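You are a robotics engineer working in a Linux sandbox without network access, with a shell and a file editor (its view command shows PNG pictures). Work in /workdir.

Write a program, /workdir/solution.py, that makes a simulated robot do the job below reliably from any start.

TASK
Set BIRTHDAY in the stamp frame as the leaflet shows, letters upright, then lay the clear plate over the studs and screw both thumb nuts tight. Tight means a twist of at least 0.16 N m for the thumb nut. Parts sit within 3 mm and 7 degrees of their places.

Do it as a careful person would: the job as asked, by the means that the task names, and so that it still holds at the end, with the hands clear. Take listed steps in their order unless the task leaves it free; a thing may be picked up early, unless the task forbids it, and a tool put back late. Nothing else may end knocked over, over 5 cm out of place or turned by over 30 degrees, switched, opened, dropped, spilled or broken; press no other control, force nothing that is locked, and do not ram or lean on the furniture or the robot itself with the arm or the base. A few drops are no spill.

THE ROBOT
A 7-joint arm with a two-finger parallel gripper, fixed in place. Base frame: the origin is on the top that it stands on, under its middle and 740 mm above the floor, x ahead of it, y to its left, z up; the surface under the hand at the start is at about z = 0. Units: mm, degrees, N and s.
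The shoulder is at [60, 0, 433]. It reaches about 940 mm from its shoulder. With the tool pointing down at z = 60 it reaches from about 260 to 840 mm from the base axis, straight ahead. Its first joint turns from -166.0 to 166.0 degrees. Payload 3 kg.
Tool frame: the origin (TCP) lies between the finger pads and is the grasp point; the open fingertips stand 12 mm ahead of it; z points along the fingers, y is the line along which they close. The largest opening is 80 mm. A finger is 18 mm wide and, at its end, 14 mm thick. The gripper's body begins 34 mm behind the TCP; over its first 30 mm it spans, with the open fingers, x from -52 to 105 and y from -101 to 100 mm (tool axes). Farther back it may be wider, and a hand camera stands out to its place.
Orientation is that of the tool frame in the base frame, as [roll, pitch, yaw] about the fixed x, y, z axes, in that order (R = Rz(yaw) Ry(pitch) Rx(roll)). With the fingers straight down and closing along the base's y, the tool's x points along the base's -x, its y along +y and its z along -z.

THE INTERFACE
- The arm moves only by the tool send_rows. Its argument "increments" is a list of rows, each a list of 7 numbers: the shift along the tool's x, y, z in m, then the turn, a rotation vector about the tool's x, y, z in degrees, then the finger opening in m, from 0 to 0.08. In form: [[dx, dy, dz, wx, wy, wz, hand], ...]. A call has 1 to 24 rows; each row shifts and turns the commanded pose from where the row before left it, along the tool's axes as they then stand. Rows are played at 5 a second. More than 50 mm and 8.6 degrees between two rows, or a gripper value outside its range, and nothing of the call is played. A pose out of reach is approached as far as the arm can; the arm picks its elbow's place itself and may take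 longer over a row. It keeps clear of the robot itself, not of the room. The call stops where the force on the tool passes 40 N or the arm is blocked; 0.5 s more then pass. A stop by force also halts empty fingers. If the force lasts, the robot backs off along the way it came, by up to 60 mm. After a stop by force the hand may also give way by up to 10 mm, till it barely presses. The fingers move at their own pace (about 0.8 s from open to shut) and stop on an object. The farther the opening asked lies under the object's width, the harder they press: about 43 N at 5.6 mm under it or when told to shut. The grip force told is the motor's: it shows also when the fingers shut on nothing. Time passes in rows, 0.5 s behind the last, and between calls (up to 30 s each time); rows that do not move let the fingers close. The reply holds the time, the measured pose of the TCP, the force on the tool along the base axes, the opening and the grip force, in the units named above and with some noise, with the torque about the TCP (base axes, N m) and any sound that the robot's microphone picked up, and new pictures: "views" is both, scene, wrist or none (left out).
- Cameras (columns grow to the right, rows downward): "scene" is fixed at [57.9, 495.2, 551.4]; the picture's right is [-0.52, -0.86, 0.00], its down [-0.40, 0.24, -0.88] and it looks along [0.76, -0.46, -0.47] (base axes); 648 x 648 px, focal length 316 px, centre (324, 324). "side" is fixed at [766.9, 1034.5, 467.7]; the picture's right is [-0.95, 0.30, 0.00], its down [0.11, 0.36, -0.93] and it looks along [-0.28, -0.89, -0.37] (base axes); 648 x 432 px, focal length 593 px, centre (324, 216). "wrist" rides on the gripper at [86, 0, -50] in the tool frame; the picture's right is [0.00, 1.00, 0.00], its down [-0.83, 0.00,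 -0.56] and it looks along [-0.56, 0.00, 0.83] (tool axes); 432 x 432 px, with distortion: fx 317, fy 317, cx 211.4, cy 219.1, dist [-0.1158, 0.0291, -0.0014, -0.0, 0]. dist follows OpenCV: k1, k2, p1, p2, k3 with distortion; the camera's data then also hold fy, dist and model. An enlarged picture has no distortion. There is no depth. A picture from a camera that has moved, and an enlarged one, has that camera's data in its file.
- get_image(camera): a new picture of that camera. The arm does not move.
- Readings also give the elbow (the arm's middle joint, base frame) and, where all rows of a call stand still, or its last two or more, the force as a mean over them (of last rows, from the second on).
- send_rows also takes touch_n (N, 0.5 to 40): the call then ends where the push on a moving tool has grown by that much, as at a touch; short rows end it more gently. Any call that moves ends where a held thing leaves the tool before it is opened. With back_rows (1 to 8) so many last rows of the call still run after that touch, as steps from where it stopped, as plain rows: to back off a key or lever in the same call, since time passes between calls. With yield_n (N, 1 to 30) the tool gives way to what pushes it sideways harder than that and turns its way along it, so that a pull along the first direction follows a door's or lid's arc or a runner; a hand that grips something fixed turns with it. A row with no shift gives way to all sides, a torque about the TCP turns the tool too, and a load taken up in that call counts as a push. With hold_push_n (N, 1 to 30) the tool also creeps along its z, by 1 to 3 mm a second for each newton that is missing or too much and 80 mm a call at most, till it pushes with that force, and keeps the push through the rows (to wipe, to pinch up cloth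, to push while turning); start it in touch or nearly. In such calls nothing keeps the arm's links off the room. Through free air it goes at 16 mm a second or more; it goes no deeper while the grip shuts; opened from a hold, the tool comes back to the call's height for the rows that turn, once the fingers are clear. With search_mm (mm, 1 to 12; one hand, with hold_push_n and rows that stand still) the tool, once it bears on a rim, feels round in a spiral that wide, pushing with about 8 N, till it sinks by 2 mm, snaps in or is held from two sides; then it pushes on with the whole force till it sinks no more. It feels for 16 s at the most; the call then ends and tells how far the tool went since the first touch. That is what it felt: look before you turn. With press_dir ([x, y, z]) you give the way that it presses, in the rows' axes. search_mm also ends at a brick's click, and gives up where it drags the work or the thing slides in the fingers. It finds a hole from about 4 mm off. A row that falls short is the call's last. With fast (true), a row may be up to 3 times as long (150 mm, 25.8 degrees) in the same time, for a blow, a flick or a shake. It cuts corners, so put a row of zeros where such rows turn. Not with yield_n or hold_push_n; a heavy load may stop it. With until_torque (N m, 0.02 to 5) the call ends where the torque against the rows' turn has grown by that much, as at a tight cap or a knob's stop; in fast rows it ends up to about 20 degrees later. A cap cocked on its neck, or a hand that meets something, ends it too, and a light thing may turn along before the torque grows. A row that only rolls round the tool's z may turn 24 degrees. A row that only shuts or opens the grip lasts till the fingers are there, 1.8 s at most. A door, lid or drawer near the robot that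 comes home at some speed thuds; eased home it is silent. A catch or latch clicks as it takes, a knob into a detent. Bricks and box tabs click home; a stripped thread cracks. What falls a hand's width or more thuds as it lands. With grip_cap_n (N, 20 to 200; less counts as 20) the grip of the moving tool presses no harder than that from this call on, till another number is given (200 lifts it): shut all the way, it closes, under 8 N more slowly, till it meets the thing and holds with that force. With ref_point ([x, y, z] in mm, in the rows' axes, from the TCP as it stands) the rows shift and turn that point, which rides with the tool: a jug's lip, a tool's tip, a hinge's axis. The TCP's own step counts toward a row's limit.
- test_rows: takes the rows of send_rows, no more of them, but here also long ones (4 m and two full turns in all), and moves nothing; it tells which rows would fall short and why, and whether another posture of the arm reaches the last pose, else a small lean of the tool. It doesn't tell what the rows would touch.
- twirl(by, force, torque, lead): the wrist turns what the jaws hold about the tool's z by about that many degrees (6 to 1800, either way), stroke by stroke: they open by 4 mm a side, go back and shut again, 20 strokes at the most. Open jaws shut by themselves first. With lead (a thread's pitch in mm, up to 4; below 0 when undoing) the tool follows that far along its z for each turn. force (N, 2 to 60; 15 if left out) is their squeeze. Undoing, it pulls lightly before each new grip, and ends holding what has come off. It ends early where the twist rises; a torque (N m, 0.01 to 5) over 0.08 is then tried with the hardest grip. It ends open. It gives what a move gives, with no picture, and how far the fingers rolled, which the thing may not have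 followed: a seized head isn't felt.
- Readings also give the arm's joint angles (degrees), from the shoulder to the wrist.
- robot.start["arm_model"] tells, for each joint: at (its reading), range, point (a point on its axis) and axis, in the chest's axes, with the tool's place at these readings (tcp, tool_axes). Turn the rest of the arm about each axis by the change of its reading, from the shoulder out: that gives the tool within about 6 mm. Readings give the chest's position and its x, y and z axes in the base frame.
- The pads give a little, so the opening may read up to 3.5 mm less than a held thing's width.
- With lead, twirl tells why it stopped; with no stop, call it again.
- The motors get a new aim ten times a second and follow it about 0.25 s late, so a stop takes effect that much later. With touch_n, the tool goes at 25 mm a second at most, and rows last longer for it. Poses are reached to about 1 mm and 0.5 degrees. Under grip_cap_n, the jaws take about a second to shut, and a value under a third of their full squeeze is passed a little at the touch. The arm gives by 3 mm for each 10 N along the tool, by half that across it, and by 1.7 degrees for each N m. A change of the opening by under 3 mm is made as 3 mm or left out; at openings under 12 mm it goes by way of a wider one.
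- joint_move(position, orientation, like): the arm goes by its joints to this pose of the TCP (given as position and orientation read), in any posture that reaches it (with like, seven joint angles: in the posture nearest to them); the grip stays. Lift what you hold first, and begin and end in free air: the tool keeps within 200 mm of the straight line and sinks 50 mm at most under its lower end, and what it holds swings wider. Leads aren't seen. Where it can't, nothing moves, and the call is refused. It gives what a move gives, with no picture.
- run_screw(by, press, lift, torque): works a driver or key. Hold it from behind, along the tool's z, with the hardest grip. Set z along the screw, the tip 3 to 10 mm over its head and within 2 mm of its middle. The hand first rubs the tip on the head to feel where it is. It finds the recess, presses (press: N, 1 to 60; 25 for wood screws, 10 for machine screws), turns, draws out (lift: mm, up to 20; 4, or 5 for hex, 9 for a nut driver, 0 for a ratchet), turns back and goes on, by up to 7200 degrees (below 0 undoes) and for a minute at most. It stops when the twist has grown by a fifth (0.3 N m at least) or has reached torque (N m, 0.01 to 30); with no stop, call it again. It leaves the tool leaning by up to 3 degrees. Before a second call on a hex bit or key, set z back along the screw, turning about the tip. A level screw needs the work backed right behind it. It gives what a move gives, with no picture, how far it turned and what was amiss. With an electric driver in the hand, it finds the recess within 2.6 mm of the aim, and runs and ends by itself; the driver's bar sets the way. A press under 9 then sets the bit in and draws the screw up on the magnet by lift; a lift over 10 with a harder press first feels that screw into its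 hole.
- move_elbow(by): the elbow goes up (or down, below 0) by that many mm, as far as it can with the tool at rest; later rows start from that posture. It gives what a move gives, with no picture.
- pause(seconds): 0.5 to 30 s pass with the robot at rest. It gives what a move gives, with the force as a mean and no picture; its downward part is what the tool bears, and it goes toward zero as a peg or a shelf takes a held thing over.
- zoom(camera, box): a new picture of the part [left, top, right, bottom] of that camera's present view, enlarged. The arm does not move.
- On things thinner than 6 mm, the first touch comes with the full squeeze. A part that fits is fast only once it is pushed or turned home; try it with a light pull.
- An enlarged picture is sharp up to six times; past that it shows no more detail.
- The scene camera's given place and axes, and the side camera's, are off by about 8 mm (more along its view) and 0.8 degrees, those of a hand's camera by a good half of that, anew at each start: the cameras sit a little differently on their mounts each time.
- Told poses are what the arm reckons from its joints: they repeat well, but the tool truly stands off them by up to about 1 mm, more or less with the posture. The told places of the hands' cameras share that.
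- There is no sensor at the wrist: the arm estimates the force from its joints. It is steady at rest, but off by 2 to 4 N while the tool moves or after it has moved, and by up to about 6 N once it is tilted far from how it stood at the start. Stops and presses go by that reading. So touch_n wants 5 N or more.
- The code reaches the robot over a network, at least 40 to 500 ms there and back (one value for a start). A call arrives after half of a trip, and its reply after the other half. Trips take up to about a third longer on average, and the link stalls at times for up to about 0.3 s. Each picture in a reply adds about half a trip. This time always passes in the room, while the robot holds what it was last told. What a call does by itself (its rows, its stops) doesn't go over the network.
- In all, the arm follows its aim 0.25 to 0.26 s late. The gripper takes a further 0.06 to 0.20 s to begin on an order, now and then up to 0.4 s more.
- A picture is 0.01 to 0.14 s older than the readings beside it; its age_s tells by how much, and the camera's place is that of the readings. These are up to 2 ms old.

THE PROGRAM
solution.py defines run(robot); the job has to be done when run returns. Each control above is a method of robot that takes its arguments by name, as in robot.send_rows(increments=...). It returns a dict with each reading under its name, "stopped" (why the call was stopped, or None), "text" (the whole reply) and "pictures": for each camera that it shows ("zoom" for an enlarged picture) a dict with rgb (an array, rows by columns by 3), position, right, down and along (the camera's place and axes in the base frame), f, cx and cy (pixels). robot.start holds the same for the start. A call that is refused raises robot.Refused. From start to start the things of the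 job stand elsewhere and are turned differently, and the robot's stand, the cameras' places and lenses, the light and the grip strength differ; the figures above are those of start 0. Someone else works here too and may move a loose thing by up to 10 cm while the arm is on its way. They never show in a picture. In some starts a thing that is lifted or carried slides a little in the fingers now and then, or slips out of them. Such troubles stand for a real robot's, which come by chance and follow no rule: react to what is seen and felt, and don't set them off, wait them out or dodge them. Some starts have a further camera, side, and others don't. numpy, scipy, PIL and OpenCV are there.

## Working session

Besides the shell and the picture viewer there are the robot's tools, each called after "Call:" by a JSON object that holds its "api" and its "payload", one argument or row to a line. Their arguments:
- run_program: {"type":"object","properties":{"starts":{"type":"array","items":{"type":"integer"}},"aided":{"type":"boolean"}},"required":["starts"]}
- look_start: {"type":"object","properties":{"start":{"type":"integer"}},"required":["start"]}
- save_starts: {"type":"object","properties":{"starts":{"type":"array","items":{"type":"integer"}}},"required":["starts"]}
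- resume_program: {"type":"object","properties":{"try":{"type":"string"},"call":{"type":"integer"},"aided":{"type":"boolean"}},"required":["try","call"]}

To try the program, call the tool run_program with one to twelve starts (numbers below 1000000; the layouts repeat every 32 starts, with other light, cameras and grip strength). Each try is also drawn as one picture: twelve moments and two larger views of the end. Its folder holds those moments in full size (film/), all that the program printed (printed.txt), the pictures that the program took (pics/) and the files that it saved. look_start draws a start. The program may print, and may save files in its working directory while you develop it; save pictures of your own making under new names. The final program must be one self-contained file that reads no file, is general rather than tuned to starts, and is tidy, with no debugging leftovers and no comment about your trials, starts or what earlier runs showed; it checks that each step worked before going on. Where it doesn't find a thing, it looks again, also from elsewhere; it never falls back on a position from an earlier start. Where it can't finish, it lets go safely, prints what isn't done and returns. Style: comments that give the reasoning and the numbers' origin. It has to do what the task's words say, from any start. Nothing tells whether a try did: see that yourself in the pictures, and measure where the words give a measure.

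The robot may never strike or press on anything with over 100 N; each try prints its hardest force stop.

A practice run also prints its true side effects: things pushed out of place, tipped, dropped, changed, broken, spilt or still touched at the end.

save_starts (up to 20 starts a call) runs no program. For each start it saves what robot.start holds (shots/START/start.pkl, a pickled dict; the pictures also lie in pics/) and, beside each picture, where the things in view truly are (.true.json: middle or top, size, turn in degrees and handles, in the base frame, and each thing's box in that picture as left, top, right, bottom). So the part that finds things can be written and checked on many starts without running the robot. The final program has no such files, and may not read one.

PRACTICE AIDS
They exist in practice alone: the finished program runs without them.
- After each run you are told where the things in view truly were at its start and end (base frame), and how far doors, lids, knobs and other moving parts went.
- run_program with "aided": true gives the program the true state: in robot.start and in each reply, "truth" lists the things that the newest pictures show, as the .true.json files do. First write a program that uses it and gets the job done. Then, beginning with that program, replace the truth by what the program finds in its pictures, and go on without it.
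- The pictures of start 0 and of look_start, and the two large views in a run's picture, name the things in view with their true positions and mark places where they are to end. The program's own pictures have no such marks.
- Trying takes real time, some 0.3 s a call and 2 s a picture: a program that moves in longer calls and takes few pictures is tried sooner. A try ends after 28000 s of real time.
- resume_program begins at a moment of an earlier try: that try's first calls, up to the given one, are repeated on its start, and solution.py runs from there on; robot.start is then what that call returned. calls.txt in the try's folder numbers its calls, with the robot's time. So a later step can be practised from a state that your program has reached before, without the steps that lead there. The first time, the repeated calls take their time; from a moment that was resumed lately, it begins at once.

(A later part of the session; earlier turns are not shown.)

```bash
cd /workdir && cat src/a_base.py src/b_arm.py
```

```text
"""Sets BIRTHDAY in the stamp frame, lays the clear plate over the studs and tightens both nuts."""
import collections
import functools
import itertools

import cv2
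import numpy as np
from scipy.ndimage import map_coordinates
from scipy.optimize import least_squares
from scipy.spatial import KDTree
from scipy.spatial.transform import Rotation

# Lengths are in mm and angles in degrees. A pose is a 4 x 4 matrix.

# ---------------------------------------------------------------- the kit
# Sizes are measured on the parts. The frame's axes: x along the row from socket 1 to 8, y away
# from the printed numbers, origin in the middle of its top face.
FRAME_SIZE = (210.0, 44.0, 16.5)
FRAME_TOP = 28.5                    # above the table, when it sits in its holder
HOLDER_RIM, POCKET_DEPTH = 22.0, 10.0
SOCKET_SIZE = (13.0, 17.0)
SOCKET_X = (np.arange(8) - 3.5) * 17.0
STUD_X = 86.5
# Heights above the frame's top: of its collars and studs, and of the tops of the mounted parts.
COLLAR_TOP, STUD_TOP = 12.2, 26.7
PEG_TOP, PLATE_TOP, NUT_TOP = 12.5, COLLAR_TOP + 6, COLLAR_TOP + 20
PEG_HEIGHT = 33.0

UP = np.array([0.0, 0.0, 1.0])
# Sets of motions that a fit may change: shifts along x, y, z are 0 to 2, turns about them 3 to 5.
ALL, LEVEL, UPRIGHT = [0, 1, 2, 3, 4, 5], [0, 1, 5], [0, 1, 2, 5]


class Trouble(Exception):
    """A step didn't work; the message tells what was seen or felt."""


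# ---------------------------------------------------------------- poses
def pose(at=(0, 0, 0), turn=None):
    T = np.eye(4)
    T[:3, 3] = at
    if turn is not None:
        T[:3, :3] = turn
    return T


def rotvec(vector):
    return cv2.Rodrigues(np.radians(np.array(vector, float)))[0]


def rot(axis, angle):
    return rotvec(np.eye(3)['xyz'.index(axis)] * angle)


def turn_between(A, B):
    """The rotation vector from A to B, in A's axes."""
    return Rotation.from_matrix(A[:3, :3].T @ B[:3, :3]).as_rotvec(degrees=True)


def flat(x, y, z, yaw):
    return pose((x, y, z), rot('z', yaw))


def yaw_of(T):
    return np.degrees(np.arctan2(T[1, 0], T[0, 0]))


def shifted(T, by):
    return pose(T[:3, 3] + by, T[:3, :3])


def at_height(T, z):
    return pose((*T[:2, 3], z), T[:3, :3])


def tilt_of(T):
    """The angle between a pose's z and the vertical, up or down."""
    return np.degrees(np.arccos(min(abs(T[2, 2]), 1.0)))


def apply(T, points):
    return np.asarray(points, float) @ T[:3, :3].T + T[:3, 3]


inv = np.linalg.inv
norm = np.linalg.norm


def unit(v):
    return v / np.maximum(norm(v, axis=-1, keepdims=True), 1e-9)


def wrap(angle, low=-180.0):
    return (angle - low) % 360.0 + low


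def corners(low, high):
    return np.array(list(itertools.product(*zip(low, high))), float)


# ---------------------------------------------------------------- pictures
class View:
    """A picture and its camera. `mount` corrects the camera's told pose, in its own axes."""

    def __init__(self, picture, mount=None):
        self.rgb = np.ascontiguousarray(picture['rgb'])
        axes = np.column_stack([picture[k] for k in ('right', 'down', 'along')])
        self.told = pose(picture['position'], Rotation.from_matrix(axes).as_matrix())
        self.T = self.told if mount is None else self.told @ mount
        self.f = picture['f']
        # The told centre counts from a pixel's corner; arrays count from its middle.
        self.centre = np.array([picture['cx'], picture['cy']]) - 0.5
        self.k1, self.k2 = picture.get('dist', (0, 0))[:2]
        self.size = np.array(self.rgb.shape[1::-1])
        self.hidden = np.zeros(self.rgb.shape[:2], np.uint8)   # where the fingers are
        self.gain = np.ones(3)                                 # takes out the colour cast

    @property
    def eye(self):
        return self.T[:3, 3]

    def colours(self):
        """The picture without its colour cast and grain."""
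        return cv2.GaussianBlur((self.rgb * self.gain).astype(np.float32), (0, 0), 0.8) + 1

    def project(self, points, T=None):
        T = self.T if T is None else T
        q = (np.asarray(points, float) - T[:3, 3]) @ T[:3, :3]
        xy = q[..., :2] / np.maximum(q[..., 2:], 1.0)
        if self.k1:
            r2 = np.minimum((xy ** 2).sum(-1, keepdims=True), 2.0)
            xy = xy * (1 + self.k1 * r2 + self.k2 * r2 ** 2)
        return xy * self.f + self.centre

    def rays(self, pixels):
        seen = xy = (np.asarray(pixels, float) - self.centre) / self.f
        for _ in range(8 if self.k1 else 0):
            r2 = (xy ** 2).sum(-1, keepdims=True)
            xy = seen / (1 + self.k1 * r2 + self.k2 * r2 ** 2)
        return np.concatenate([xy, np.ones_like(xy[..., :1])], -1) @ self.T[:3, :3].T

    def on_level(self, pixels, z):
        ray = self.rays(pixels)
        return self.eye + ray * (z - self.eye[2]) / np.minimum(ray[..., 2:], -1e-3)

    def scale(self, point):
        """Pixels per mm at that point."""
        return self.f / max((point - self.eye) @ self.T[:3, 2], 1.0)

    def shows(self, pixels, border=2):
        inside = ((pixels >= border) & (pixels <= self.size - 1 - border)).all(-1)
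        at = np.clip(np.round(pixels), 0, self.size - 1).astype(int)
        return inside & (self.hidden[at[..., 1], at[..., 0]] == 0)

    def box_round(self, points, margin, T=None):
        """The square to enlarge for these points and `margin` mm round them, or None."""
        T = self.T if T is None else T
        points = np.atleast_2d(points)
        pixels = self.project(points, T)
        spare = margin * self.f / max(np.mean((points - T[:3, 3]) @ T[:3, 2]), 30)
        low, high = (np.clip(p, 0, self.size) for p in (pixels.min(0) - spare, pixels.max(0) + spare))
        if (high - low).min() < 8:
            return None
        # An enlargement is sharp up to six times.
        half = np.clip((high - low).max(), self.size.max() / 6, self.size.min()) / 2
        middle = np.clip((low + high) / 2, half, self.size - half)
        return [int(round(v)) for v in (*(middle - half), *(middle + half))]

    def outline(self, points):
        """Mask of the convex body with these corners."""
        mask = np.zeros_like(self.hidden)
        pixels = np.clip(self.project(points), -5000, 5000)
        cv2.fillConvexPoly(mask, cv2.convexHull(np.round(pixels * 8).astype(np.int32)), 1, shift=3)
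        return mask

    def flatten(self, T, half, step, image=None):
        """The plane z = 0 of T as a map, rows along its y and columns along its x, with the
        mask of what the picture shows of it."""
        image = self.rgb if image is None else image
        x, y = (np.arange(-round(h / step), round(h / step) + 1) * step for h in half)
        grid = np.stack(np.broadcast_arrays(x[None, :], y[:, None], 0.0), -1)
        pixels = self.project(apply(T, grid)).astype(np.float32)
        blur = 0.4 * step * self.scale(T[:3, 3])
        if 0.6 < blur < 6:
            image = cv2.GaussianBlur(image, (0, 0), blur)
        return (cv2.remap(image, pixels, None, cv2.INTER_LINEAR, borderMode=cv2.BORDER_REPLICATE),
                self.shows(pixels, 0))


def edge_offsets(view, image, points, tangents, outward, reach, signed):
    """Looks across model edges, `reach` mm either way, for the sharpest step in `image`.

    With `signed`, only steps that get brighter going outward count. Returns which points found
    one, where it lies, the pixel normals and the slopes as a share of the brightness there."""
    at = view.project(points)
    along = unit(view.project(points + 0.1 * tangents) - at)
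    normal = along[:, ::-1] * (1, -1)
    normal *= np.where(((view.project(points + 0.1 * outward) - at) * normal).sum(1) < 0, -1, 1)[:, None]
    span = max(2.5, reach * view.scale(points.mean(0)))
    steps = np.arange(-np.ceil(span * 2) - 2, np.ceil(span * 2) + 3) / 2
    line = at[:, None] + steps[None, :, None] * normal[:, None]
    # Five parallel lines are averaged against the grain of the picture.
    wide = (line[None] + np.arange(-2, 3)[:, None, None, None] * along[None, :, None]).astype(np.float32)
    values = np.mean([cv2.remap(image, w, None, cv2.INTER_LINEAR, borderMode=cv2.BORDER_REPLICATE)
                      for w in wide], 0).reshape(len(at), len(steps), -1)
    slope = np.gradient(cv2.GaussianBlur(values, (7, 1), 1.4).reshape(values.shape), axis=1) * 2
    slope = slope[..., 0] if signed else norm(slope, axis=2)
    # Of two like steps the nearer one wins.
    best = (slope * (1 - 0.4 * (steps / steps[-1]) ** 2))[:, 2:-2].argmax(1) + 2
    rows = np.arange(len(at))
    for _ in range(2):
        best = np.clip(best + np.sign(slope[rows, best + 1] - slope[rows, best - 1]).astype(int)
                       * (np.maximum(slope[rows, best + 1], slope[rows, best - 1]) > slope[rows, best]),
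                       1, len(steps) - 2)
    before, peak, after = (slope[rows, best + k] for k in (-1, 0, 1))
    shift = steps[best] + np.clip(0.25 * (after - before) / np.maximum(2 * peak - before - after, 1e-6), -0.5, 0.5)
    found = at + shift[:, None] * normal
    ok = (peak >= np.maximum(before, after)) & (peak > 0) & view.shows(at, 4) & view.shows(found, 4)
    return ok, found, normal, peak / (values[rows, best].mean(1) + 12)


def placed_edges(T, edges):
    return apply(T, edges[:, 0]), edges[:, 1] @ T[:3, :3].T, edges[:, 2] @ T[:3, :3].T


def moved(T, x):
    """The pose after a shift x[:3] and a turn x[3:], both along its own axes."""
    return T @ pose(x[:3], rotvec(x[3:]))


def fit_views(sights, T, free, reaches, signed=False, faint=0.015):
    """Moves a model until its edges lie on steps in the pictures.

    A sight is a view, its image and the edges that it shows, as rows of point, tangent and outward
    normal. `free` lists which of the six motions of moved() may change. Returns the pose and the
    share of the shown edges that were met."""
    met = 0.0
    for reach in reaches:
        steps, shown = [], 0
        for view, image, edges in sights:
            points, tangents, outward = placed_edges(T, edges)
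            ok, found, normal, strength = edge_offsets(view, image, points, tangents, outward, reach, signed)
            ok &= strength > faint
            shown += view.shows(view.project(points), 4).sum()
            if ok.sum() >= 12:
                steps.append((view, edges[ok, 0], found[ok], normal[ok], view.scale(points[ok].mean(0))))
        if not steps:
            return T, 0.0

        def misses(values):
            tried = moved(T, np.eye(6)[:, free] @ values)
            # The faint pull towards the guess settles motions that the edges leave open.
            return np.concatenate([((view.project(apply(tried, points)) - found) * normal).sum(1) / scale
                                   for view, points, found, normal, scale in steps] + [0.01 * values])

        fit = least_squares(misses, np.zeros(len(free)), loss='cauchy', f_scale=0.3 * reach, max_nfev=12)
        T = moved(T, np.eye(6)[:, free] @ fit.x)
        # An edge is met within 0.35 mm or a pixel; several views agree to some 0.6 mm only.
        met = (abs(fit.fun[:-len(free)]) < max(0.35 if len(sights) == 1 else 0.6, 1 / steps[0][-1])).sum() / shown
    return T, met


def fit_edges(view, image, T, edges, *arguments, **options):
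    return fit_views([(view, image, edges)], T, *arguments, **options)


def red_image(view):
    """The red channel, in which wood is brightest against holes, ink and the black holder."""
    return view.rgb[..., 0].astype(np.float32)


# ---------------------------------------------------------------- the arm
SHOULDER = np.array([60.0, 0.0, 433.0])
ARM_SPAN = (232.0, 712.0)   # shoulder to wrist: 223 folded and 719 stretched, less a reserve
UPPER_ARM, FOREARM = 326.6, 392.8
WRIST_BACK, WRIST_ASIDE = 207.0, 88.0   # the wrist's place from the TCP, by the arm model
ROLL_RANGE = (-200.0, 110.0)            # the last joint's range, less 9 degrees a side
CAMERA = np.array([86.0, 0.0, -50.0])   # in the tool's axes
DOWN = np.diag([-1.0, 1.0, -1.0])       # fingers down, camera towards the base's -x
OUT_OF_REACH = 'a pose was out of reach'


def azimuth(point):
    return np.degrees(np.arctan2(point[1] - SHOULDER[1], point[0] - SHOULDER[0]))


def radius(point):
    return norm(point[:2] - SHOULDER[:2])


def polar(r, angle, z):
    return np.array([*(SHOULDER[:2] + r * rot('z', angle)[:2, 0]), z])


def within(point, near, far):
    """The point, moved towards or away from the first joint's axis into that ring."""
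    return polar(np.clip(radius(point), near, far), azimuth(point), point[2])


def hand(yaw, pitch=0.0):
    """The tool's axes: the camera looks towards `yaw`; `pitch` swings the fingers to its side."""
    return rot('z', yaw) @ DOWN @ rot('y', pitch)


def lean_and_roll(T):
    """Splits the tool's axes into a lean from the vertical and about the last joint's angle."""
    axis = np.cross(-UP, T[:3, 2])
    lean = unit(axis) * np.degrees(np.arctan2(norm(axis), -T[2, 2]))
    yaw = yaw_of(rotvec(-lean) @ T[:3, :3] @ DOWN)
    # The gap in the joint's range lies round 135 degrees.
    return lean, wrap(azimuth(T[:3, 3]) - yaw, -225.0)


def wrist_of(T):
    """Where the wrist is when it stands aside towards the shoulder, as in a long reach."""
    axis = T[:3, 2]
    back = T[:3, 3] - WRIST_BACK * axis
    # Close to the base the offset still points at the first joint's axis, not up.
    aim = np.array([*SHOULDER[:2], back[2] + 0.25 * (SHOULDER[2] - back[2])]) - back
    return back + WRIST_ASIDE * unit(aim - (aim @ axis) * axis)


def nominal_joints(T):
    """About the joint angles for this pose with the elbow at its top."""
    wrist = wrist_of(T)
    span = np.clip(norm(wrist - SHOULDER), 100, 719)

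    def corner(a, b, opposite):
        return np.degrees(np.arccos((a * a + b * b - opposite * opposite) / (2 * a * b)))

    # The elbow stands 82.5 mm aside, so the links' lines are 14.6 and 12.1 degrees off their axes.
    shoulder = np.degrees(np.arctan2(radius(wrist), wrist[2] - SHOULDER[2])) - corner(UPPER_ARM, span, FOREARM) - 14.6
    elbow = 206.7 - corner(UPPER_ARM, FOREARM, span)
    outward = np.degrees(np.arctan2(T[:3, 2] @ rot('z', azimuth(wrist))[:, 0], -T[2, 2]))
    return [azimuth(wrist), shoulder, 0.0, elbow, 0.0, 180 - outward - shoulder - elbow, lean_and_roll(T)[1]]


def reserve(T):
    """How many mm the arm is from being fully stretched or folded, or from its own column. A degree
    to the stop of the wrist's bend (-33 degrees, less a reserve) counts as 3 mm."""
    span = norm(wrist_of(T) - SHOULDER)
    if span > 450:
        return ARM_SPAN[1] - span
    # The robot keeps the fingers 180 mm, the camera 160 and the hand's ends 105 from the column's axis.
    near = [radius(p) for p in apply(T, [(0, 0, 0), CAMERA, (0, -101, -35), (0, 101, -35)])] - np.array([180, 165, 110, 110])
    return min(span - ARM_SPAN[0], 3 * (nominal_joints(T)[5] + 28), *near)


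def line(A, B, step, angle=6.0):
    """Poses on the straight way from A to B, at most `step` mm and `angle` degrees apart."""
    turn, way = turn_between(A, B), B[:3, 3] - A[:3, 3]
    n = int(max(1, np.ceil(norm(way) / step), np.ceil(norm(turn) / angle)))
    return [pose(A[:3, 3] + way * k / n, A[:3, :3] @ rotvec(turn * k / n)) for k in range(1, n + 1)]


def reachable(T, spare=0.0):
    """The pose, moved along the radius as little as it takes to bring it within reach."""
    for _ in range(40):
        if reserve(T) >= spare:
            break
        at = T[:3, 3]
        T = pose(polar(radius(at) + (-6 if radius(at) > 500 else 6), azimuth(at), at[2]), T[:3, :3])
    return T


def sweep(A, B):
    """Poses from A to B: on the straight line, but round the base, within reach, and with the
    last joint kept off the gap in its range."""
    def coordinates(T):
        lean, roll = lean_and_roll(T)
        return np.array([*T[:3, 3], roll, *(rot('z', -azimuth(T[:3, 3])) @ lean)])

    a, b = coordinates(A), coordinates(B)
    length = norm((b - a)[:2])
    t = np.linspace(0, 1, 101)
    c = a + (b - a) * t[:, None]
    # The hand is 100 mm wide a side, and the stand reaches 80 mm beyond the first joint's axis.
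    least = np.minimum(300, np.minimum(radius(a) + 0.6 * length * t, radius(b) + 0.6 * length * (1 - t)))
    angle = np.array([azimuth(p) for p in c])
    at = np.array([polar(max(radius(p), r), q, p[2]) for p, r, q in zip(c, least, angle)])
    if abs(angle[-1] - angle[0]) > 120:
        angle = np.linspace(angle[0], angle[-1], len(t))
        at = np.array([polar(radius(p), q, p[2]) for p, q in zip(at, angle)])
    # A row may hold 50 mm and 8.6 degrees.
    turn = abs(np.diff(angle - c[:, 3])) + norm(np.diff(c[:, 4:], axis=0), axis=1) \
        + abs(np.diff(angle)) * np.radians(norm(c[1:, 4:], axis=1))
    cost = np.r_[0, np.cumsum(np.maximum(norm(np.diff(at, axis=0), axis=1) / 44, turn / 8) + 1e-6)]
    # Start and end are eased; the middle is then 1.2 times as fast as the mean.
    n = int(np.ceil(1.2 * cost[-1]))
    k = np.arange(1, n) / n
    table = np.column_stack([at, angle, c[:, 3:]])
    poses = []
    for done in cost[-1] * (k - 0.2 * np.sin(2 * np.pi * k) / (2 * np.pi)):
        row = [np.interp(done, cost, column) for column in table.T]
        poses.append(reachable(pose(row[:3], rotvec(rot('z', row[3]) @ row[5:]) @ hand(row[3] - row[4]))))
    return poses + [B]


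def finger_corners(gap, side, grow=0.0):
    """One finger as two convex bodies in the tool's axes: its tip, and the shank that spreads."""
    y = gap / 2
    tip = corners((-9 - grow, y - grow, -7), (9 + grow, y + 14 + grow, 12 + grow))
    shank = np.vstack([corners((-9 - grow, y + 5 - grow, -5), (9 + grow, y + 14 + grow, -5)),
                       corners((-11 - grow, y + 8 - grow, -37), (11 + grow, y + 26 + grow, -22))])
    return [body * (1, side, 1) for body in (tip, shank)]


class Arm:
    """Sends rows, keeps track of the commanded pose, and takes the hand camera's pictures."""

    def __init__(self, robot):
        self.robot = robot
        self.mount = np.eye(4)
        self.gain = np.ones(3)
        self.opening = 80.0
        self.note(robot.start)
        self.aim = self.T
        self.blank = View(robot.start['pictures']['wrist'])
        self.camera = pose(CAMERA, (inv(self.T) @ self.blank.told)[:3, :3])     # as told, in the tool's axes

    def note(self, reply):
        self.reply = reply
        self.T = pose(reply['position'], Rotation.from_euler('xyz', reply['orientation'], degrees=True).as_matrix())
        self.gap = reply['finger_gap']
        self.stop = reply['stopped']
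        self.settled = False

    def rows(self, poses):
        """The rows to these poses, and the pose they end at. The robot rounds a row to 0.1 mm and
        0.01 degrees, so each row makes up for the rounding of those before it."""
        rows, last = [], self.aim
        for T in poses:
            shift, turn = np.round((inv(last) @ T)[:3, 3], 1), np.round(turn_between(last, T), 2)
            rows.append([float(v) for v in (*shift / 1000, *turn, self.opening / 1000)])
            last = moved(last, np.r_[shift, turn])
        return rows, last

    def play(self, poses, opening=None, **options):
        """Goes through the poses. Returns False where the robot stopped on the way."""
        if opening is not None:
            self.opening = float(np.clip(opening, 0, 80))
        limits = np.array([49.0, 8.5]) * (3 if options.get('fast') else 1)
        poses = [T for A, B in zip([self.aim] + poses, poses) for T in line(A, B, *limits)]
        calls = int(np.ceil(len(poses) / 24))
        for part in np.array_split(np.arange(len(poses)), calls):
            rows, self.aim = self.rows([poses[i] for i in part])
            self.note(self.robot.send_rows(increments=rows, **options))
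            if not self.stop and any(key.startswith('out of reach') for key in self.reply):
                self.stop = OUT_OF_REACH
            if self.stop:
                self.aim = self.T
                return False
        return True

    def straight(self, T, step=20.0, rest=0, **options):
        return self.play(line(self.aim, T, step) + [T] * rest, **options)

    def follow(self, poses, opening=None):
        """A long way through free air."""
        for part in np.array_split(np.arange(len(poses)), int(np.ceil(len(poses) / 24))):
            if not self.play([poses[i] for i in part], opening):
                return False
            self.straighten()
        return True

    def swing(self, T, rest=1):
        return self.follow(sweep(self.aim, T) + [T] * rest)

    def rise(self, by, **options):
        return self.straight(shifted(self.aim, by * UP), 15, **options)

    def trim(self, T, tolerance=0.2):
        """Goes to the pose and takes out the millimetre or so that the joints' friction leaves."""
        if not self.straight(T, 10, 1):
            return False
        for _ in range(3):
            miss = T[:3, 3] - self.T[:3, 3]
            if norm(miss) < tolerance and norm(turn_between(T, self.T)) < 2 * tolerance:
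                break
            if norm(miss) > 4:
                self.stop = 'it stays %.0f mm off its aim' % norm(miss)
                self.aim = self.T
                return False
            aim = pose(self.aim[:3, 3] + 0.8 * miss, self.aim[:3, :3] @ rotvec(0.8 * turn_between(self.T, T)))
            if not self.play([aim, aim]):
                return False
        return True

    def feel_down(self, depth, touch=7.0, slow=()):
        """Goes down till the hand or its load touches. Between the two depths `slow` it creeps,
        since a stop takes effect 0.25 s late. Returns how far it went."""
        start, done, poses = self.T[2, 3], 0.0, []
        while done < depth:
            done = min(depth, done + (1.2 if slow and slow[0] - 3 < done < slow[1] else 4.0))
            poses.append(shifted(self.aim, -done * UP))
        self.play(poses, touch_n=touch)
        return start - self.T[2, 3]

    def straighten(self):
        """Turns of the hand drag the elbow sideways, till joints end at their stops."""
        if abs(self.reply['joint angles'][2]) > 38:
            self.note(self.robot.move_elbow(by=80))

    @property
    def twisted(self):
        """Where the wrist is about straight, rolls of the hand go into the forearm and stay there."""
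        angles = self.reply['joint angles']
        return abs(angles[2]) > 80 or abs(angles[4]) > (80 if tilt_of(self.T) < 10 else 125)

    def untwist(self, T):
        """Goes to the pose in the plain posture. The hand may swing 200 mm aside and 50 mm down."""
        angles = Rotation.from_matrix(T[:3, :3]).as_euler('xyz', degrees=True)
        try:
            self.note(self.robot.joint_move(position=T[:3, 3].tolist(), orientation=angles.tolist(),
                                            like=[float(q) for q in nominal_joints(T)]))
            self.aim = self.T
        except self.robot.Refused:
            pass    # the present posture may serve, too

    def grip(self, opening, **options):
        return self.play([self.aim], opening, **options)

    def settle(self):
        if not self.settled:
            self.note(self.robot.pause(seconds=0.5))
            self.settled = True

    def seen(self, picture):
        """A picture's told place and the tool's differ by about 1 mm. The hand is steered by the
        tool's, so the camera's is reckoned from that."""
        view = View(picture)
        view.told[:3, 3] = self.T[:3, 3] + view.told[:3, :3] @ self.camera[:3, :3].T @ self.camera[:3, 3]
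        view.T = view.told @ self.mount
        view.gain = self.gain
        for side in (-1, 1):
            for body in finger_corners(self.gap, side, 0.7 if self.calibrated else 5.0):
                view.hidden |= view.outline(apply(self.T, body))
        return view

    @property
    def calibrated(self):
        return not np.array_equal(self.mount, np.eye(4))

    def picture(self):
        self.settle()
        return self.seen(self.robot.get_image(camera='wrist')['pictures']['wrist'])

    def zoom(self, points, margin):
        """An enlarged picture of these points and `margin` mm round them, or None."""
        self.settle()
        box = self.blank.box_round(points, margin, self.T @ self.camera @ self.mount)
        return box and self.seen(self.robot.zoom(camera='wrist', box=box)['pictures']['zoom'])


def looking_at(point, axes, distance, slant):
    """The tool pose from which the camera sees the point `slant` degrees off the fingers' way."""
    return pose(point - axes @ (CAMERA + distance * rot('y', -slant)[:, 2]), axes)


def vantage(point, roll, distance, slant, low=90.0):
    """A pose to look at the point from, leaning only as far as the reach asks for."""
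    angle = azimuth(point)
    for lean in (0, 10, 20, 30) if radius(point) > 500 else (0, -10, -20):
        T = looking_at(point, rotvec(rot('z', angle)[:, 1] * -lean) @ hand(angle - roll), distance, slant)
        T[2, 3] = max(T[2, 3], low)
        if reserve(T) >= 25:
            break
    return reachable(T, 25)
```

```bash
cd /workdir && cat src/c_frame.py src/d_parts.py
```

```text
# ---------------------------------------------------------------- seeing the frame
def socket(frame, k, lift=0.0):
    """The pose of a peg that is `lift` mm over its seat in socket k."""
    return frame @ pose((SOCKET_X[k], 0, PEG_TOP + lift))


def rectangle_edges(x, width, depth, z=0.0, spacing=2.0, inset=1.8):
    """Points on a level rectangle's sides, with their tangents and outward normals."""
    rows = []
    for side in (-1, 1):
        for t in np.linspace(inset - width / 2, width / 2 - inset, int(width / spacing)):
            rows.append((x + t, side * depth / 2, z, 1, 0, 0, 0, side, 0))
        for t in np.linspace(inset - depth / 2, depth / 2 - inset, int(depth / spacing)):
            rows.append((x + side * width / 2, t, z, 0, 1, 0, side, 0, 0))
    return np.array(rows, float).reshape(-1, 3, 3)


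def circle_edges(r, z=0.0, sign=1, x=0.0):
    return np.stack([RING * r + (x, 0, z), np.cross(UP, RING), sign * RING], 1)


RING = np.array([rot('z', a)[:, 0] for a in range(0, 360, 10)])
# The rims are rounded, so that a socket looks 0.1 mm smaller than it is.
SOCKET_EDGES = [rectangle_edges(x, SOCKET_SIZE[0] - 0.1, SOCKET_SIZE[1] - 0.1) for x in SOCKET_X]


def pattern_matches(image, shown, pattern, angles, count):
    """The best matches of a pattern, a function of x and y in cells that is NaN outside it, on a
    map. Returns (correlation, column, row, angle), best first."""
    shown = shown.astype(np.float32)
    image = (image - np.median(image[shown > 0])) * shown
    paint, reach = pattern
    y, x = np.mgrid[-reach:reach + 1, -reach:reach + 1]
    best, best_angle = np.full(image.shape, -1.0), np.zeros(image.shape)

    def total(values, kernel):
        return cv2.filter2D(values, -1, kernel, borderType=cv2.BORDER_CONSTANT)

    for angle in angles:
        c, s = rot('z', angle)[:2, 0]
        kernel = paint(c * x + s * y, c * y - s * x)
        inside = np.isfinite(kernel).astype(np.float32)
        kernel = np.nan_to_num(kernel - np.nanmean(kernel)).astype(np.float32)
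        n = inside.sum()
        spread = np.maximum(total(image ** 2, inside) - total(image, inside) ** 2 / n, 0.002 * n)
        score = total(image, kernel) / np.sqrt(spread * (kernel ** 2).sum()) * shown
        best_angle[score > best] = angle
        best = np.maximum(best, score)
    found = []
    for _ in range(count):
        row, column = np.unravel_index(best.argmax(), best.shape)
        found.append((best[row, column], column, row, best_angle[row, column]))
        cv2.circle(best, (int(column), int(row)), reach, -1, -1)
    return found


def socket_pattern(step):
    """The row of dark sockets in its wooden bar, from above."""
    def paint(x, y):
        x, y = abs(x) * step, abs(y) * step
        hole = (y < 8.5) & (x < 66) & (abs(x % 17 - 8.5) < 6.5)
        return np.where((x < 78) & (y < 20), -1.0 * hole, np.nan)

    return paint, int(82 / step)


def frame_candidates(view):
    """Places in a wide picture that look like the row of sockets, with their scores."""
    step, half = 2.0, 1000
    image, shown = view.flatten(pose(UP * FRAME_TOP), (half, half), step, np.log(red_image(view) + 12))
    axis = np.arange(-half, half + 1, step)
    x, y = np.meshgrid(axis, axis)
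    # Farther than 4 mm a pixel the sockets merge; beyond 1 m they would be out of reach.
    shown &= (np.hypot(x, y) < half) & (np.hypot(np.hypot(x - view.eye[0], y - view.eye[1]), view.eye[2]) < 4 * view.f)
    if shown.sum() < 2000:
        return []
    left, top, width, height = cv2.boundingRect(shown.astype(np.uint8))
    part = np.s_[top:top + height, left:left + width]
    return [(score, flat(axis[left + column], axis[top + row], FRAME_TOP, angle)) for score, column, row, angle
            in pattern_matches(image[part], shown[part], socket_pattern(step), range(0, 180, 4), 3) if score > 0.55]


def match_sockets(view, guess, slack, turn):
    """Finds the row of sockets within `slack` mm and `turn` degrees of the guess, or None."""
    step = 1.0
    log = np.log(red_image(view) + 12)
    matches = []
    # A camera's told place may be 15 mm off along its view, which changes the row's seen length.
    for farther in (-14, -7, 0, 7, 14):
        level = shifted(guess, farther * unit(guess[:3, 3] - view.eye))
        image, shown = view.flatten(level, (84 + slack, 30 + slack), step, log)
        if shown.mean() < 0.2:
            return None
        score, column, row, angle = pattern_matches(
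            image, shown, socket_pattern(step), np.arange(-turn, turn + 1, 1.5), 1)[0]
        matches.append((score, level @ flat((column - image.shape[1] // 2) * step, (row - len(image) // 2) * step, 0, angle)))
    score, T = max(matches, key=lambda match: match[0])
    # A plain dark stripe scores up to 0.65, too; only the sockets ripple with their pitch.
    strip = view.flatten(T, (68, 5), step, log)[0].mean(0)
    strip -= strip.mean()
    ripple = abs(strip @ np.exp(2j * np.pi * np.arange(len(strip)) * step / 17)) ** 2 * 2 / len(strip)
    return T if score > 0.65 and ripple > 0.3 * (strip @ strip) else None


def numbers_in_front(views, T):
    """The frame's pose, turned so that the printed numbers lie at -y."""
    ink = 0.0
    for view in views:
        image, shown = view.flatten(T, (64, 19), 0.25, np.log(red_image(view) + 12))
        # The numbers stand 11 to 19 mm from the middle; bare wood is even at their size.
        detail = np.maximum(cv2.GaussianBlur(image, (0, 0), 8) - cv2.GaussianBlur(image, (0, 0), 1), 0)
        both = shown[:28] & shown[::-1][:28]
        ink += ((detail[:28] - detail[::-1][:28]) * both).sum()
    return T if ink > 0 else T @ flat(0, 0, 0, 180)


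def fit_mount(views, T):
    """Fits the frame's pose and the camera's true mounting to views from several sides.

    Returns the two poses and the mean miss in mm."""
    edges = np.vstack(SOCKET_EDGES)
    images = [red_image(view) for view, _ in views]
    sightings = []
    # Each view first finds the edges by itself, starting from its own match.
    for (view, guess), image in zip(views, images):
        guess, _ = fit_edges(view, image, guess, edges, ALL, (2.0, 1.2, 0.6), True, 0.03)
        ok, found, normal, strength = edge_offsets(view, image, *placed_edges(guess, edges), 0.5, True)
        ok &= strength > 0.03
        sightings.append((view, edges[ok, 0], found[ok], normal[ok], view.scale(T[:3, 3])))

    def unpack(x):
        return T @ flat(*x[:4]), pose(x[4:7], rotvec(x[7:]))

    def misses(x):
        frame, mount = unpack(x)
        parts = [((view.project(apply(frame, points), view.told @ mount) - found) * normal).sum(1) / scale
                 for view, points, found, normal, scale in sightings]
        # A pose is told to some 0.3 mm, which a view's points share: hence the heavy weight on
        # the frame's known height.
        return np.concatenate(parts + [np.full(60, frame[2, 3] - FRAME_TOP)])

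    fit = least_squares(misses, np.zeros(10), loss='soft_l1', f_scale=0.3)
    return (*unpack(fit.x), np.median(abs(fit.fun)))


def refit_frame(view, T, filled, capped, free):
    """Fits the frame to its empty sockets, to the collars that no nut caps, and to those sides of
    its top that stand out against the holder. Returns its pose and the share of the edges met."""
    def shown(edges, covers):
        mask = np.max([view.hidden] + [view.outline(apply(T, body)) for body in covers], 0)
        pixels = view.project(apply(T, edges[:, 0]))
        at = np.clip(np.round(pixels), 0, view.size - 1).astype(int)
        return edges[view.shows(pixels, 4) & (mask[at[:, 1], at[:, 0]] == 0)]

    sides = rectangle_edges(0, FRAME_SIZE[0] - 0.1, FRAME_SIZE[1] - 0.1, spacing=3.0)
    sides = sides[((apply(inv(T), view.eye) - sides[:, 0]) * sides[:, 2]).sum(1) < 0]
    sides[:, 2] *= -1
    nuts = [NUT * 1.1 + (x, 0, z) for x in capped for z in (NUT_TOP, STUD_TOP + 14)]
    studs = [corners((x - 3, -3, COLLAR_TOP), (x + 3, 3, STUD_TOP + 1)) for x in (-STUD_X, STUD_X)]
    collars = [corners((x - 9, -9, 0), (x + 9, 9, COLLAR_TOP + 1)) for x in (-STUD_X, STUD_X)]
    heads = [HEAD * 1.1 + (SOCKET_X[k], 0, 13) for k in filled]
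    edges = np.vstack([shown(np.vstack([sides] + [SOCKET_EDGES[k] for k in range(8) if k not in filled]),
                             nuts + studs + collars + heads),
                       shown(np.vstack([circle_edges(8, COLLAR_TOP, x=x) for x in (-STUD_X, STUD_X)]), nuts + studs)])
    if len(edges) < 20:
        return T, 0.0
    # Sockets and holder are darker than the wood; what the collars mirror may be of any colour.
    if len(filled) < 8:
        return fit_edges(view, red_image(view), T, edges, free, (2.5, 1.2, 0.6), True, 0.01)
    return fit_edges(view, view.colours(), T, edges, free, (1.8, 1.0, 0.6), faint=0.006)


# ---------------------------------------------------------------- seeing the loose parts
# The origin of a peg, a nut and the plate is the middle of its top face. A peg's y is its letter's up.
HEAD = corners((-8, -11, -12), (8, 11, 0))
STEM = corners((-6, -8, -30), (6, 8, -12))
RUBBER = corners((-4.5, -6.5, -33), (4.5, 6.5, -30))
NUT = np.vstack([RING * r - UP * depth for r, depth in ((12, 0), (12, 10), (7, 14))])
PLATE = corners((-100, -15, -6), (100, 15, 0))
PLATE_HOLE, NUT_BORE, NUT_RIM = 4.0, 3.2, 12.0

# Hue from, hue to and least saturation, with the table balanced to TABLE_COLOUR. The wood of the
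# table, rack and board has hues of 27 to 37 degrees at saturations under 0.58.
TABLE_COLOUR = np.array([1.15, 1.0, 0.79])
PAINT = {'B': (351, 369, 0.27), 'I': (10, 23, 0.53), 'R': (37, 65, 0.56), 'T': (85, 140, 0.27),
         'H': (150, 200, 0.25), 'D': (208, 252, 0.2), 'A': (255, 313, 0.17), 'Y': (316, 350, 0.22),
         'nut': (31, 60, 0.62)}
ALIKE = {'R': 'nut', 'nut': 'R'}    # brass and yellow paint
DARK_INK = 'IRY'
# Middle lines of the letters' strokes as x, y pairs, traced from the pegs.
POST = (-3.42, -5, -3.42, 8)
STROKES = {
    'B': (POST, (-3.4, 6.2, 1.2, 6.2, 2.6, 5.7, 3.15, 4.4, 2.6, 2.8, 1, 1.95, -3.4, 1.95),
          (1, 1.95, 3, 1.2, 3.75, -0.45, 3.1, -2.1, 1.3, -2.7, -3.4, -2.7)),
    'I': ((0, -5, 0, 8),),
    'R': (POST, (-3.4, 6.2, 1.2, 6.2, 2.8, 5.5, 3.4, 3.8, 2.8, 2.1, 1.2, 1.35, -3.4, 1.35), (1.1, 1.2, 4.5, -4.4)),
    'T': ((0, -5, 0, 6), (-3.6, 6.2, 3.6, 6.2)),
    'H': (POST, (3.42, -5, 3.42, 8), (-3.4, 1.9, 3.4, 1.9)),
    'D': (POST, (-3.4, 6.2, 0, 6.2, 2.3, 5.3, 3.5, 3.5, 3.8, 1.75, 3.5, 0, 2.3, -1.8, 0, -2.7, -3.4, -2.7)),
    'A': ((-4.5, -4.7, 0, 7.6, 4.5, -4.7), (-2.5, 0, 2.5, 0)),
    'Y': ((0, -5, 0, 1.4), (-4.3, 8, 0, 1.4, 4.3, 8))}


def ink_depth(letter, x, y):
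    """How many mm a point of a peg's top lies inside the ink; below 0 outside it."""
    # Upright strokes are 2.2 mm thick and level ones 1.75.
    p = np.stack([x, y * 1.26], -1)[..., None, :]
    lines = [np.reshape(stroke, (-1, 2)) * (1, 1.26) for stroke in STROKES[letter]]
    a, b = np.vstack([s[:-1] for s in lines]), np.vstack([s[1:] for s in lines])
    t = np.clip(((p - a) * (b - a)).sum(-1) / ((b - a) ** 2).sum(-1), 0, 1)
    depth = np.minimum(1.1 - norm(p - a - t[..., None] * (b - a), axis=-1).min(-1), 5.3 - abs(y - 1.75))
    return np.maximum(depth, np.minimum(4.85 - abs(x), 0.8 - abs(y + 7.35)))    # the underline


@functools.cache
def ink_edges(letter):
    y, x = np.mgrid[-10:10:0.05, -7:7:0.05]
    outlines, _ = cv2.findContours((ink_depth(letter, x, y) > 0).astype(np.uint8), cv2.RETR_LIST, cv2.CHAIN_APPROX_NONE)
    p = np.vstack([outline[::10, 0] for outline in outlines]) * 0.05 - (7, 10)
    inward = np.stack([ink_depth(letter, *(p + d).T) - ink_depth(letter, *(p - d).T) for d in 0.15 * np.eye(2)], 1)
    straight = norm(inward, axis=1) > 0.27
    outward = np.pad(-unit(inward), ((0, 0), (0, 1)))
    points = np.pad(p, ((0, 0), (0, 1))) + outward * ink_depth(letter, *p.T)[:, None]
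    return np.stack([points, np.cross(UP, outward), outward], 1)[straight]


def paint_image(view, letter):
    """Brighter on a peg's paint than on its ink."""
    colours = view.colours()
    return colours.max(2) if letter in DARK_INK else 300 - colours.min(2)


def paint_mask(view, kind):
    hue, saturation, value = cv2.split(cv2.cvtColor(view.colours(), cv2.COLOR_RGB2HSV))
    low, high, least = PAINT[kind]
    return ((wrap(hue, low) < high) & (saturation > least) & (value > 30) & (view.hidden == 0)).astype(np.uint8)


def paint_spots(view, kind, height=20.0):
    """Where patches of that paint lie which are about the size of a peg's head or a nut."""
    size = max(1, int(3 * view.scale(view.on_level(view.centre, height))))
    mask = cv2.morphologyEx(paint_mask(view, kind), cv2.MORPH_CLOSE, np.ones((size + 1, size + 1), np.uint8))
    mask = cv2.morphologyEx(mask, cv2.MORPH_OPEN, np.ones((size | 1, size | 1), np.uint8))
    count, labels, stats, middles = cv2.connectedComponentsWithStats(mask)
    spots = []
    for k in range(1, count):
        point = view.on_level(middles[k], height)
        if 60 < stats[k, cv2.CC_STAT_AREA] / view.scale(point) ** 2 < 1600:
            spots.append((point, (labels == k).astype(np.uint8)))
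    return spots


def read_letter(view, letter, near, slack, tinted=False):
    """The pose of an upright peg with that letter within `slack` mm of `near`, or None. Its paint
    has to match, too, unless it may be tinted by the plate."""
    step = 0.5
    image = paint_image(view, letter)
    level = pose(near)
    face, shown = view.flatten(level, (slack + 13, slack + 13), step, image / 100)
    painted = view.flatten(level, (slack + 13, slack + 13), step, paint_mask(view, letter).astype(np.float32))[0]
    if not shown.any():
        return None
    y, x = np.mgrid[-10:10.1:0.25, -7:7.1:0.25]
    glyph = np.clip(-2 * ink_depth(letter, x, y), -1, 1)

    def paint(u, v):
        return map_coordinates(glyph, [(v * step + 10) * 4, (u * step + 7) * 4], order=1, cval=np.nan)

    for score, column, row, angle in pattern_matches(face, shown, (paint, int(12.5 / step)), range(0, 360, 8), 2):
        # Glare can bleach the top, but then some side of the head still shows its paint.
        bare = painted[max(row - 30, 0):row + 30, max(column - 30, 0):column + 30].mean() < 0.03
        if score < 0.6 or bare and not tinted:
            continue
        T = level @ flat((column - len(face) // 2) * step, (row - len(face) // 2) * step, 0, angle)
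        T, met = fit_edges(view, image, T, ink_edges(letter), UPRIGHT, (1.0, 0.7, 0.5), True, 0.004)
        if met > 0.8:
            return T
    return None


WAYS = np.array([rot('z', a)[:2, 0] for a in np.arange(0, 360, 7.5)])


def extents(pixels):
    """How far a shape reaches in each of 48 ways. That describes its convex outline."""
    return (pixels @ WAYS.T).max(-2)


def outline_fits(sights, body, orientations):
    """Poses in which a convex body's outline is like the masks' in these views, best first.

    The masks' middles tell where it is, so nothing is assumed about what it rests on."""
    views = [view for view, _ in sights]
    seen = [extents(cv2.convexHull(cv2.findNonZero(mask))[:, 0].astype(float)) + 0.4 for _, mask in sights]
    rays = [unit(view.rays(reach @ WAYS / (len(WAYS) / 2))) for view, reach in zip(views, seen)]
    across = [np.eye(3) - np.outer(ray, ray) for ray in rays]
    middle = np.linalg.solve(sum(across), sum(A @ view.eye for A, view in zip(across, views)))
    own = body - body.mean(0)

    def misses(points):
        return np.concatenate([(extents(view.project(points)) - reach) / view.scale(middle)
                               for view, reach in zip(views, seen)], -1)

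    left = orientations[np.argsort(abs(misses(own @ orientations.transpose(0, 2, 1) + middle)).mean(1))]
    while len(left):
        T = pose(middle, left[0])
        fit = least_squares(lambda x: np.r_[misses(apply(moved(T, x), own)), 0.05 * x], np.zeros(6),
                            loss='soft_l1', f_scale=0.4, max_nfev=15)
        yield moved(T, fit.x) @ pose(-body.mean(0))
        # Those within 30 degrees of it would end the same.
        left = left[(left[:, :, 2] @ left[0][:, 2] < 0.87) | (abs(left[:, :, 1] @ left[0][:, 1]) < 0.87)]


def peg_edges(view, T, creases=True):
    """The edges of a peg's head and stem that the camera sees. They are rounded, so that those
    between two seen faces, the creases, are less exact than its outline."""
    eye = apply(inv(T), view.eye)
    boxes = [(body.min(0) + 0.05, body.max(0) - 0.05) for body in (HEAD, STEM)]
    rows = []
    for (low, high), other in zip(boxes, boxes[::-1]):
        for along, (i, j) in enumerate(((1, 2), (2, 0), (0, 1))):
            for a, b in itertools.product((-1, 1), repeat=2):
                points = np.tile(low, (8, 1))
                points[:, along] = np.linspace(low[along] + 1.2, high[along] - 1.2, 8)
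                points[:, i], points[:, j] = (high if a > 0 else low)[i], (high if b > 0 else low)[j]
                faces = int(a * (eye - points[0])[i] > 0) + int(b * (eye - points[0])[j] > 0)
                if faces == 0 or faces == 2 and not creases:
                    continue
                ray = eye - points + 1e-6
                ends = np.sort([(other[0] - 0.3 - points) / ray, (other[1] + 0.3 - points) / ray], 0)
                covered = np.maximum(ends[0].max(1), 0) < ends[1].min(1)
                rows += [(p, np.eye(3)[along], np.cross(np.eye(3)[along], eye - p) / 100) for p in points[~covered]]
    return np.array(rows)


def nut_edges(view, T):
    """The rims and sides of the nut's head, boss and bore that the camera sees."""
    eye = apply(inv(T), view.eye)
    near = RING @ eye > 12
    if eye[2] < -5:
        return np.vstack([circle_edges(NUT_RIM, -10), circle_edges(NUT_BORE, -14, -1), circle_edges(7, -14),
                          circle_edges(NUT_RIM)[near]])
    aside = unit(np.cross(UP, eye))
    boss = np.vstack([circle_edges(7, -14)[near], [(7 * side * aside - z * UP, UP, side * aside)
                                                   for side in (-1, 1) for z in np.arange(10.5, 13.6, 0.5)]])
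    # The head hides the points whose rays pass its lower face.
    passing = boss[:, 0] + (eye - boss[:, 0]) * (-10 - boss[:, 0, 2:]) / (eye[2] - boss[:, 0, 2:])
    # Seen from less than 12 degrees above, the bore is too thin a slit.
    bore = circle_edges(NUT_BORE, 0, -1)[:len(RING) * (unit(eye)[2] > 0.2)]
    return np.vstack([circle_edges(NUT_RIM), bore, circle_edges(NUT_RIM, -10)[near], boss[norm(passing[:, :2], axis=1) > 12.5]])


def upright_nut(view, near, slack):
    """The pose of an upright nut within `slack` mm of `near`, or None. It is found by its dark
    bore, since glare can bleach the brass."""
    step = 0.5
    level = pose(near)
    image, shown = view.flatten(level, (slack + 12, slack + 12), step, np.log(red_image(view) + 12))
    if not shown.any():
        return None

    def paint(x, y):
        r = np.hypot(x, y) * step
        return np.where(r < 10, -1.0 * (r < NUT_BORE), np.nan)

    for score, column, row, _ in pattern_matches(image, shown, (paint, int(11 / step)), [0], 3):
        if score > 0.5:
            T = level @ pose(((column - len(image) // 2) * step, (row - len(image) // 2) * step, 0))
            T, met = fit_edges(view, view.colours(), T, nut_edges(view, T), [0, 1, 2], (2.0, 1.2, 0.7), faint=0.008)
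            if met > 0.8:
                return T
    return None


def plate_image(view):
    """Brighter off the plate than on it, whether in light or shade: the plate takes out red."""
    colours = view.colours()
    return 100 * np.log(colours[..., 0] / colours[..., 1]) + 100


def plate_edges(view, T):
    """The plate is clear, so each of its sides ends at the upper or the lower edge, whichever
    the camera sees farther out."""
    edges = np.vstack([rectangle_edges(0, 200, 30, spacing=2.5)]
                      + [circle_edges(PLATE_HOLE, 0, -1, x)[::2] for x in (-STUD_X, STUD_X)])
    facing = ((apply(inv(T), view.eye) - edges[:, 0]) * edges[:, 2]).sum(1) > 0
    edges[facing, 0, 2] = -6
    return edges


def fit_plate(view, T, free, reaches):
    image = plate_image(view)
    for reach in reaches:
        T, met = fit_edges(view, image, T, plate_edges(view, T), free, (reach,), True, 0.003)
    return T, met


def box_pattern(step, width, depth, rim):
    def paint(x, y):
        out = np.maximum(abs(x) * step - width / 2, abs(y) * step - depth / 2)
        return np.where(out < rim, 1.0 * (out < 0), np.nan)

    return paint, int(np.hypot(width / 2 + rim, depth / 2 + rim) / step) + 1


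def find_plate(view, near, slack, angles=range(0, 180, 3)):
    """The pose of the plate, lying level within `slack` mm of the pose `near`, or None."""
    step = 2.0
    level = shifted(near, -3 * UP)
    image, shown = view.flatten(level, (slack + 115, slack + 115), step, -plate_image(view) / 100)
    if not shown.any():
        return None
    score, column, row, angle = pattern_matches(image, shown, box_pattern(step, 200, 30, 10), angles, 1)[0]
    if score < 0.55:
        return None
    T = near @ flat((column - len(image) // 2) * step, (row - len(image) // 2) * step, 0, angle)
    T, met = fit_plate(view, T, UPRIGHT, (4.0, 2.0, 1.0))
    return T if met > 0.5 else None
```

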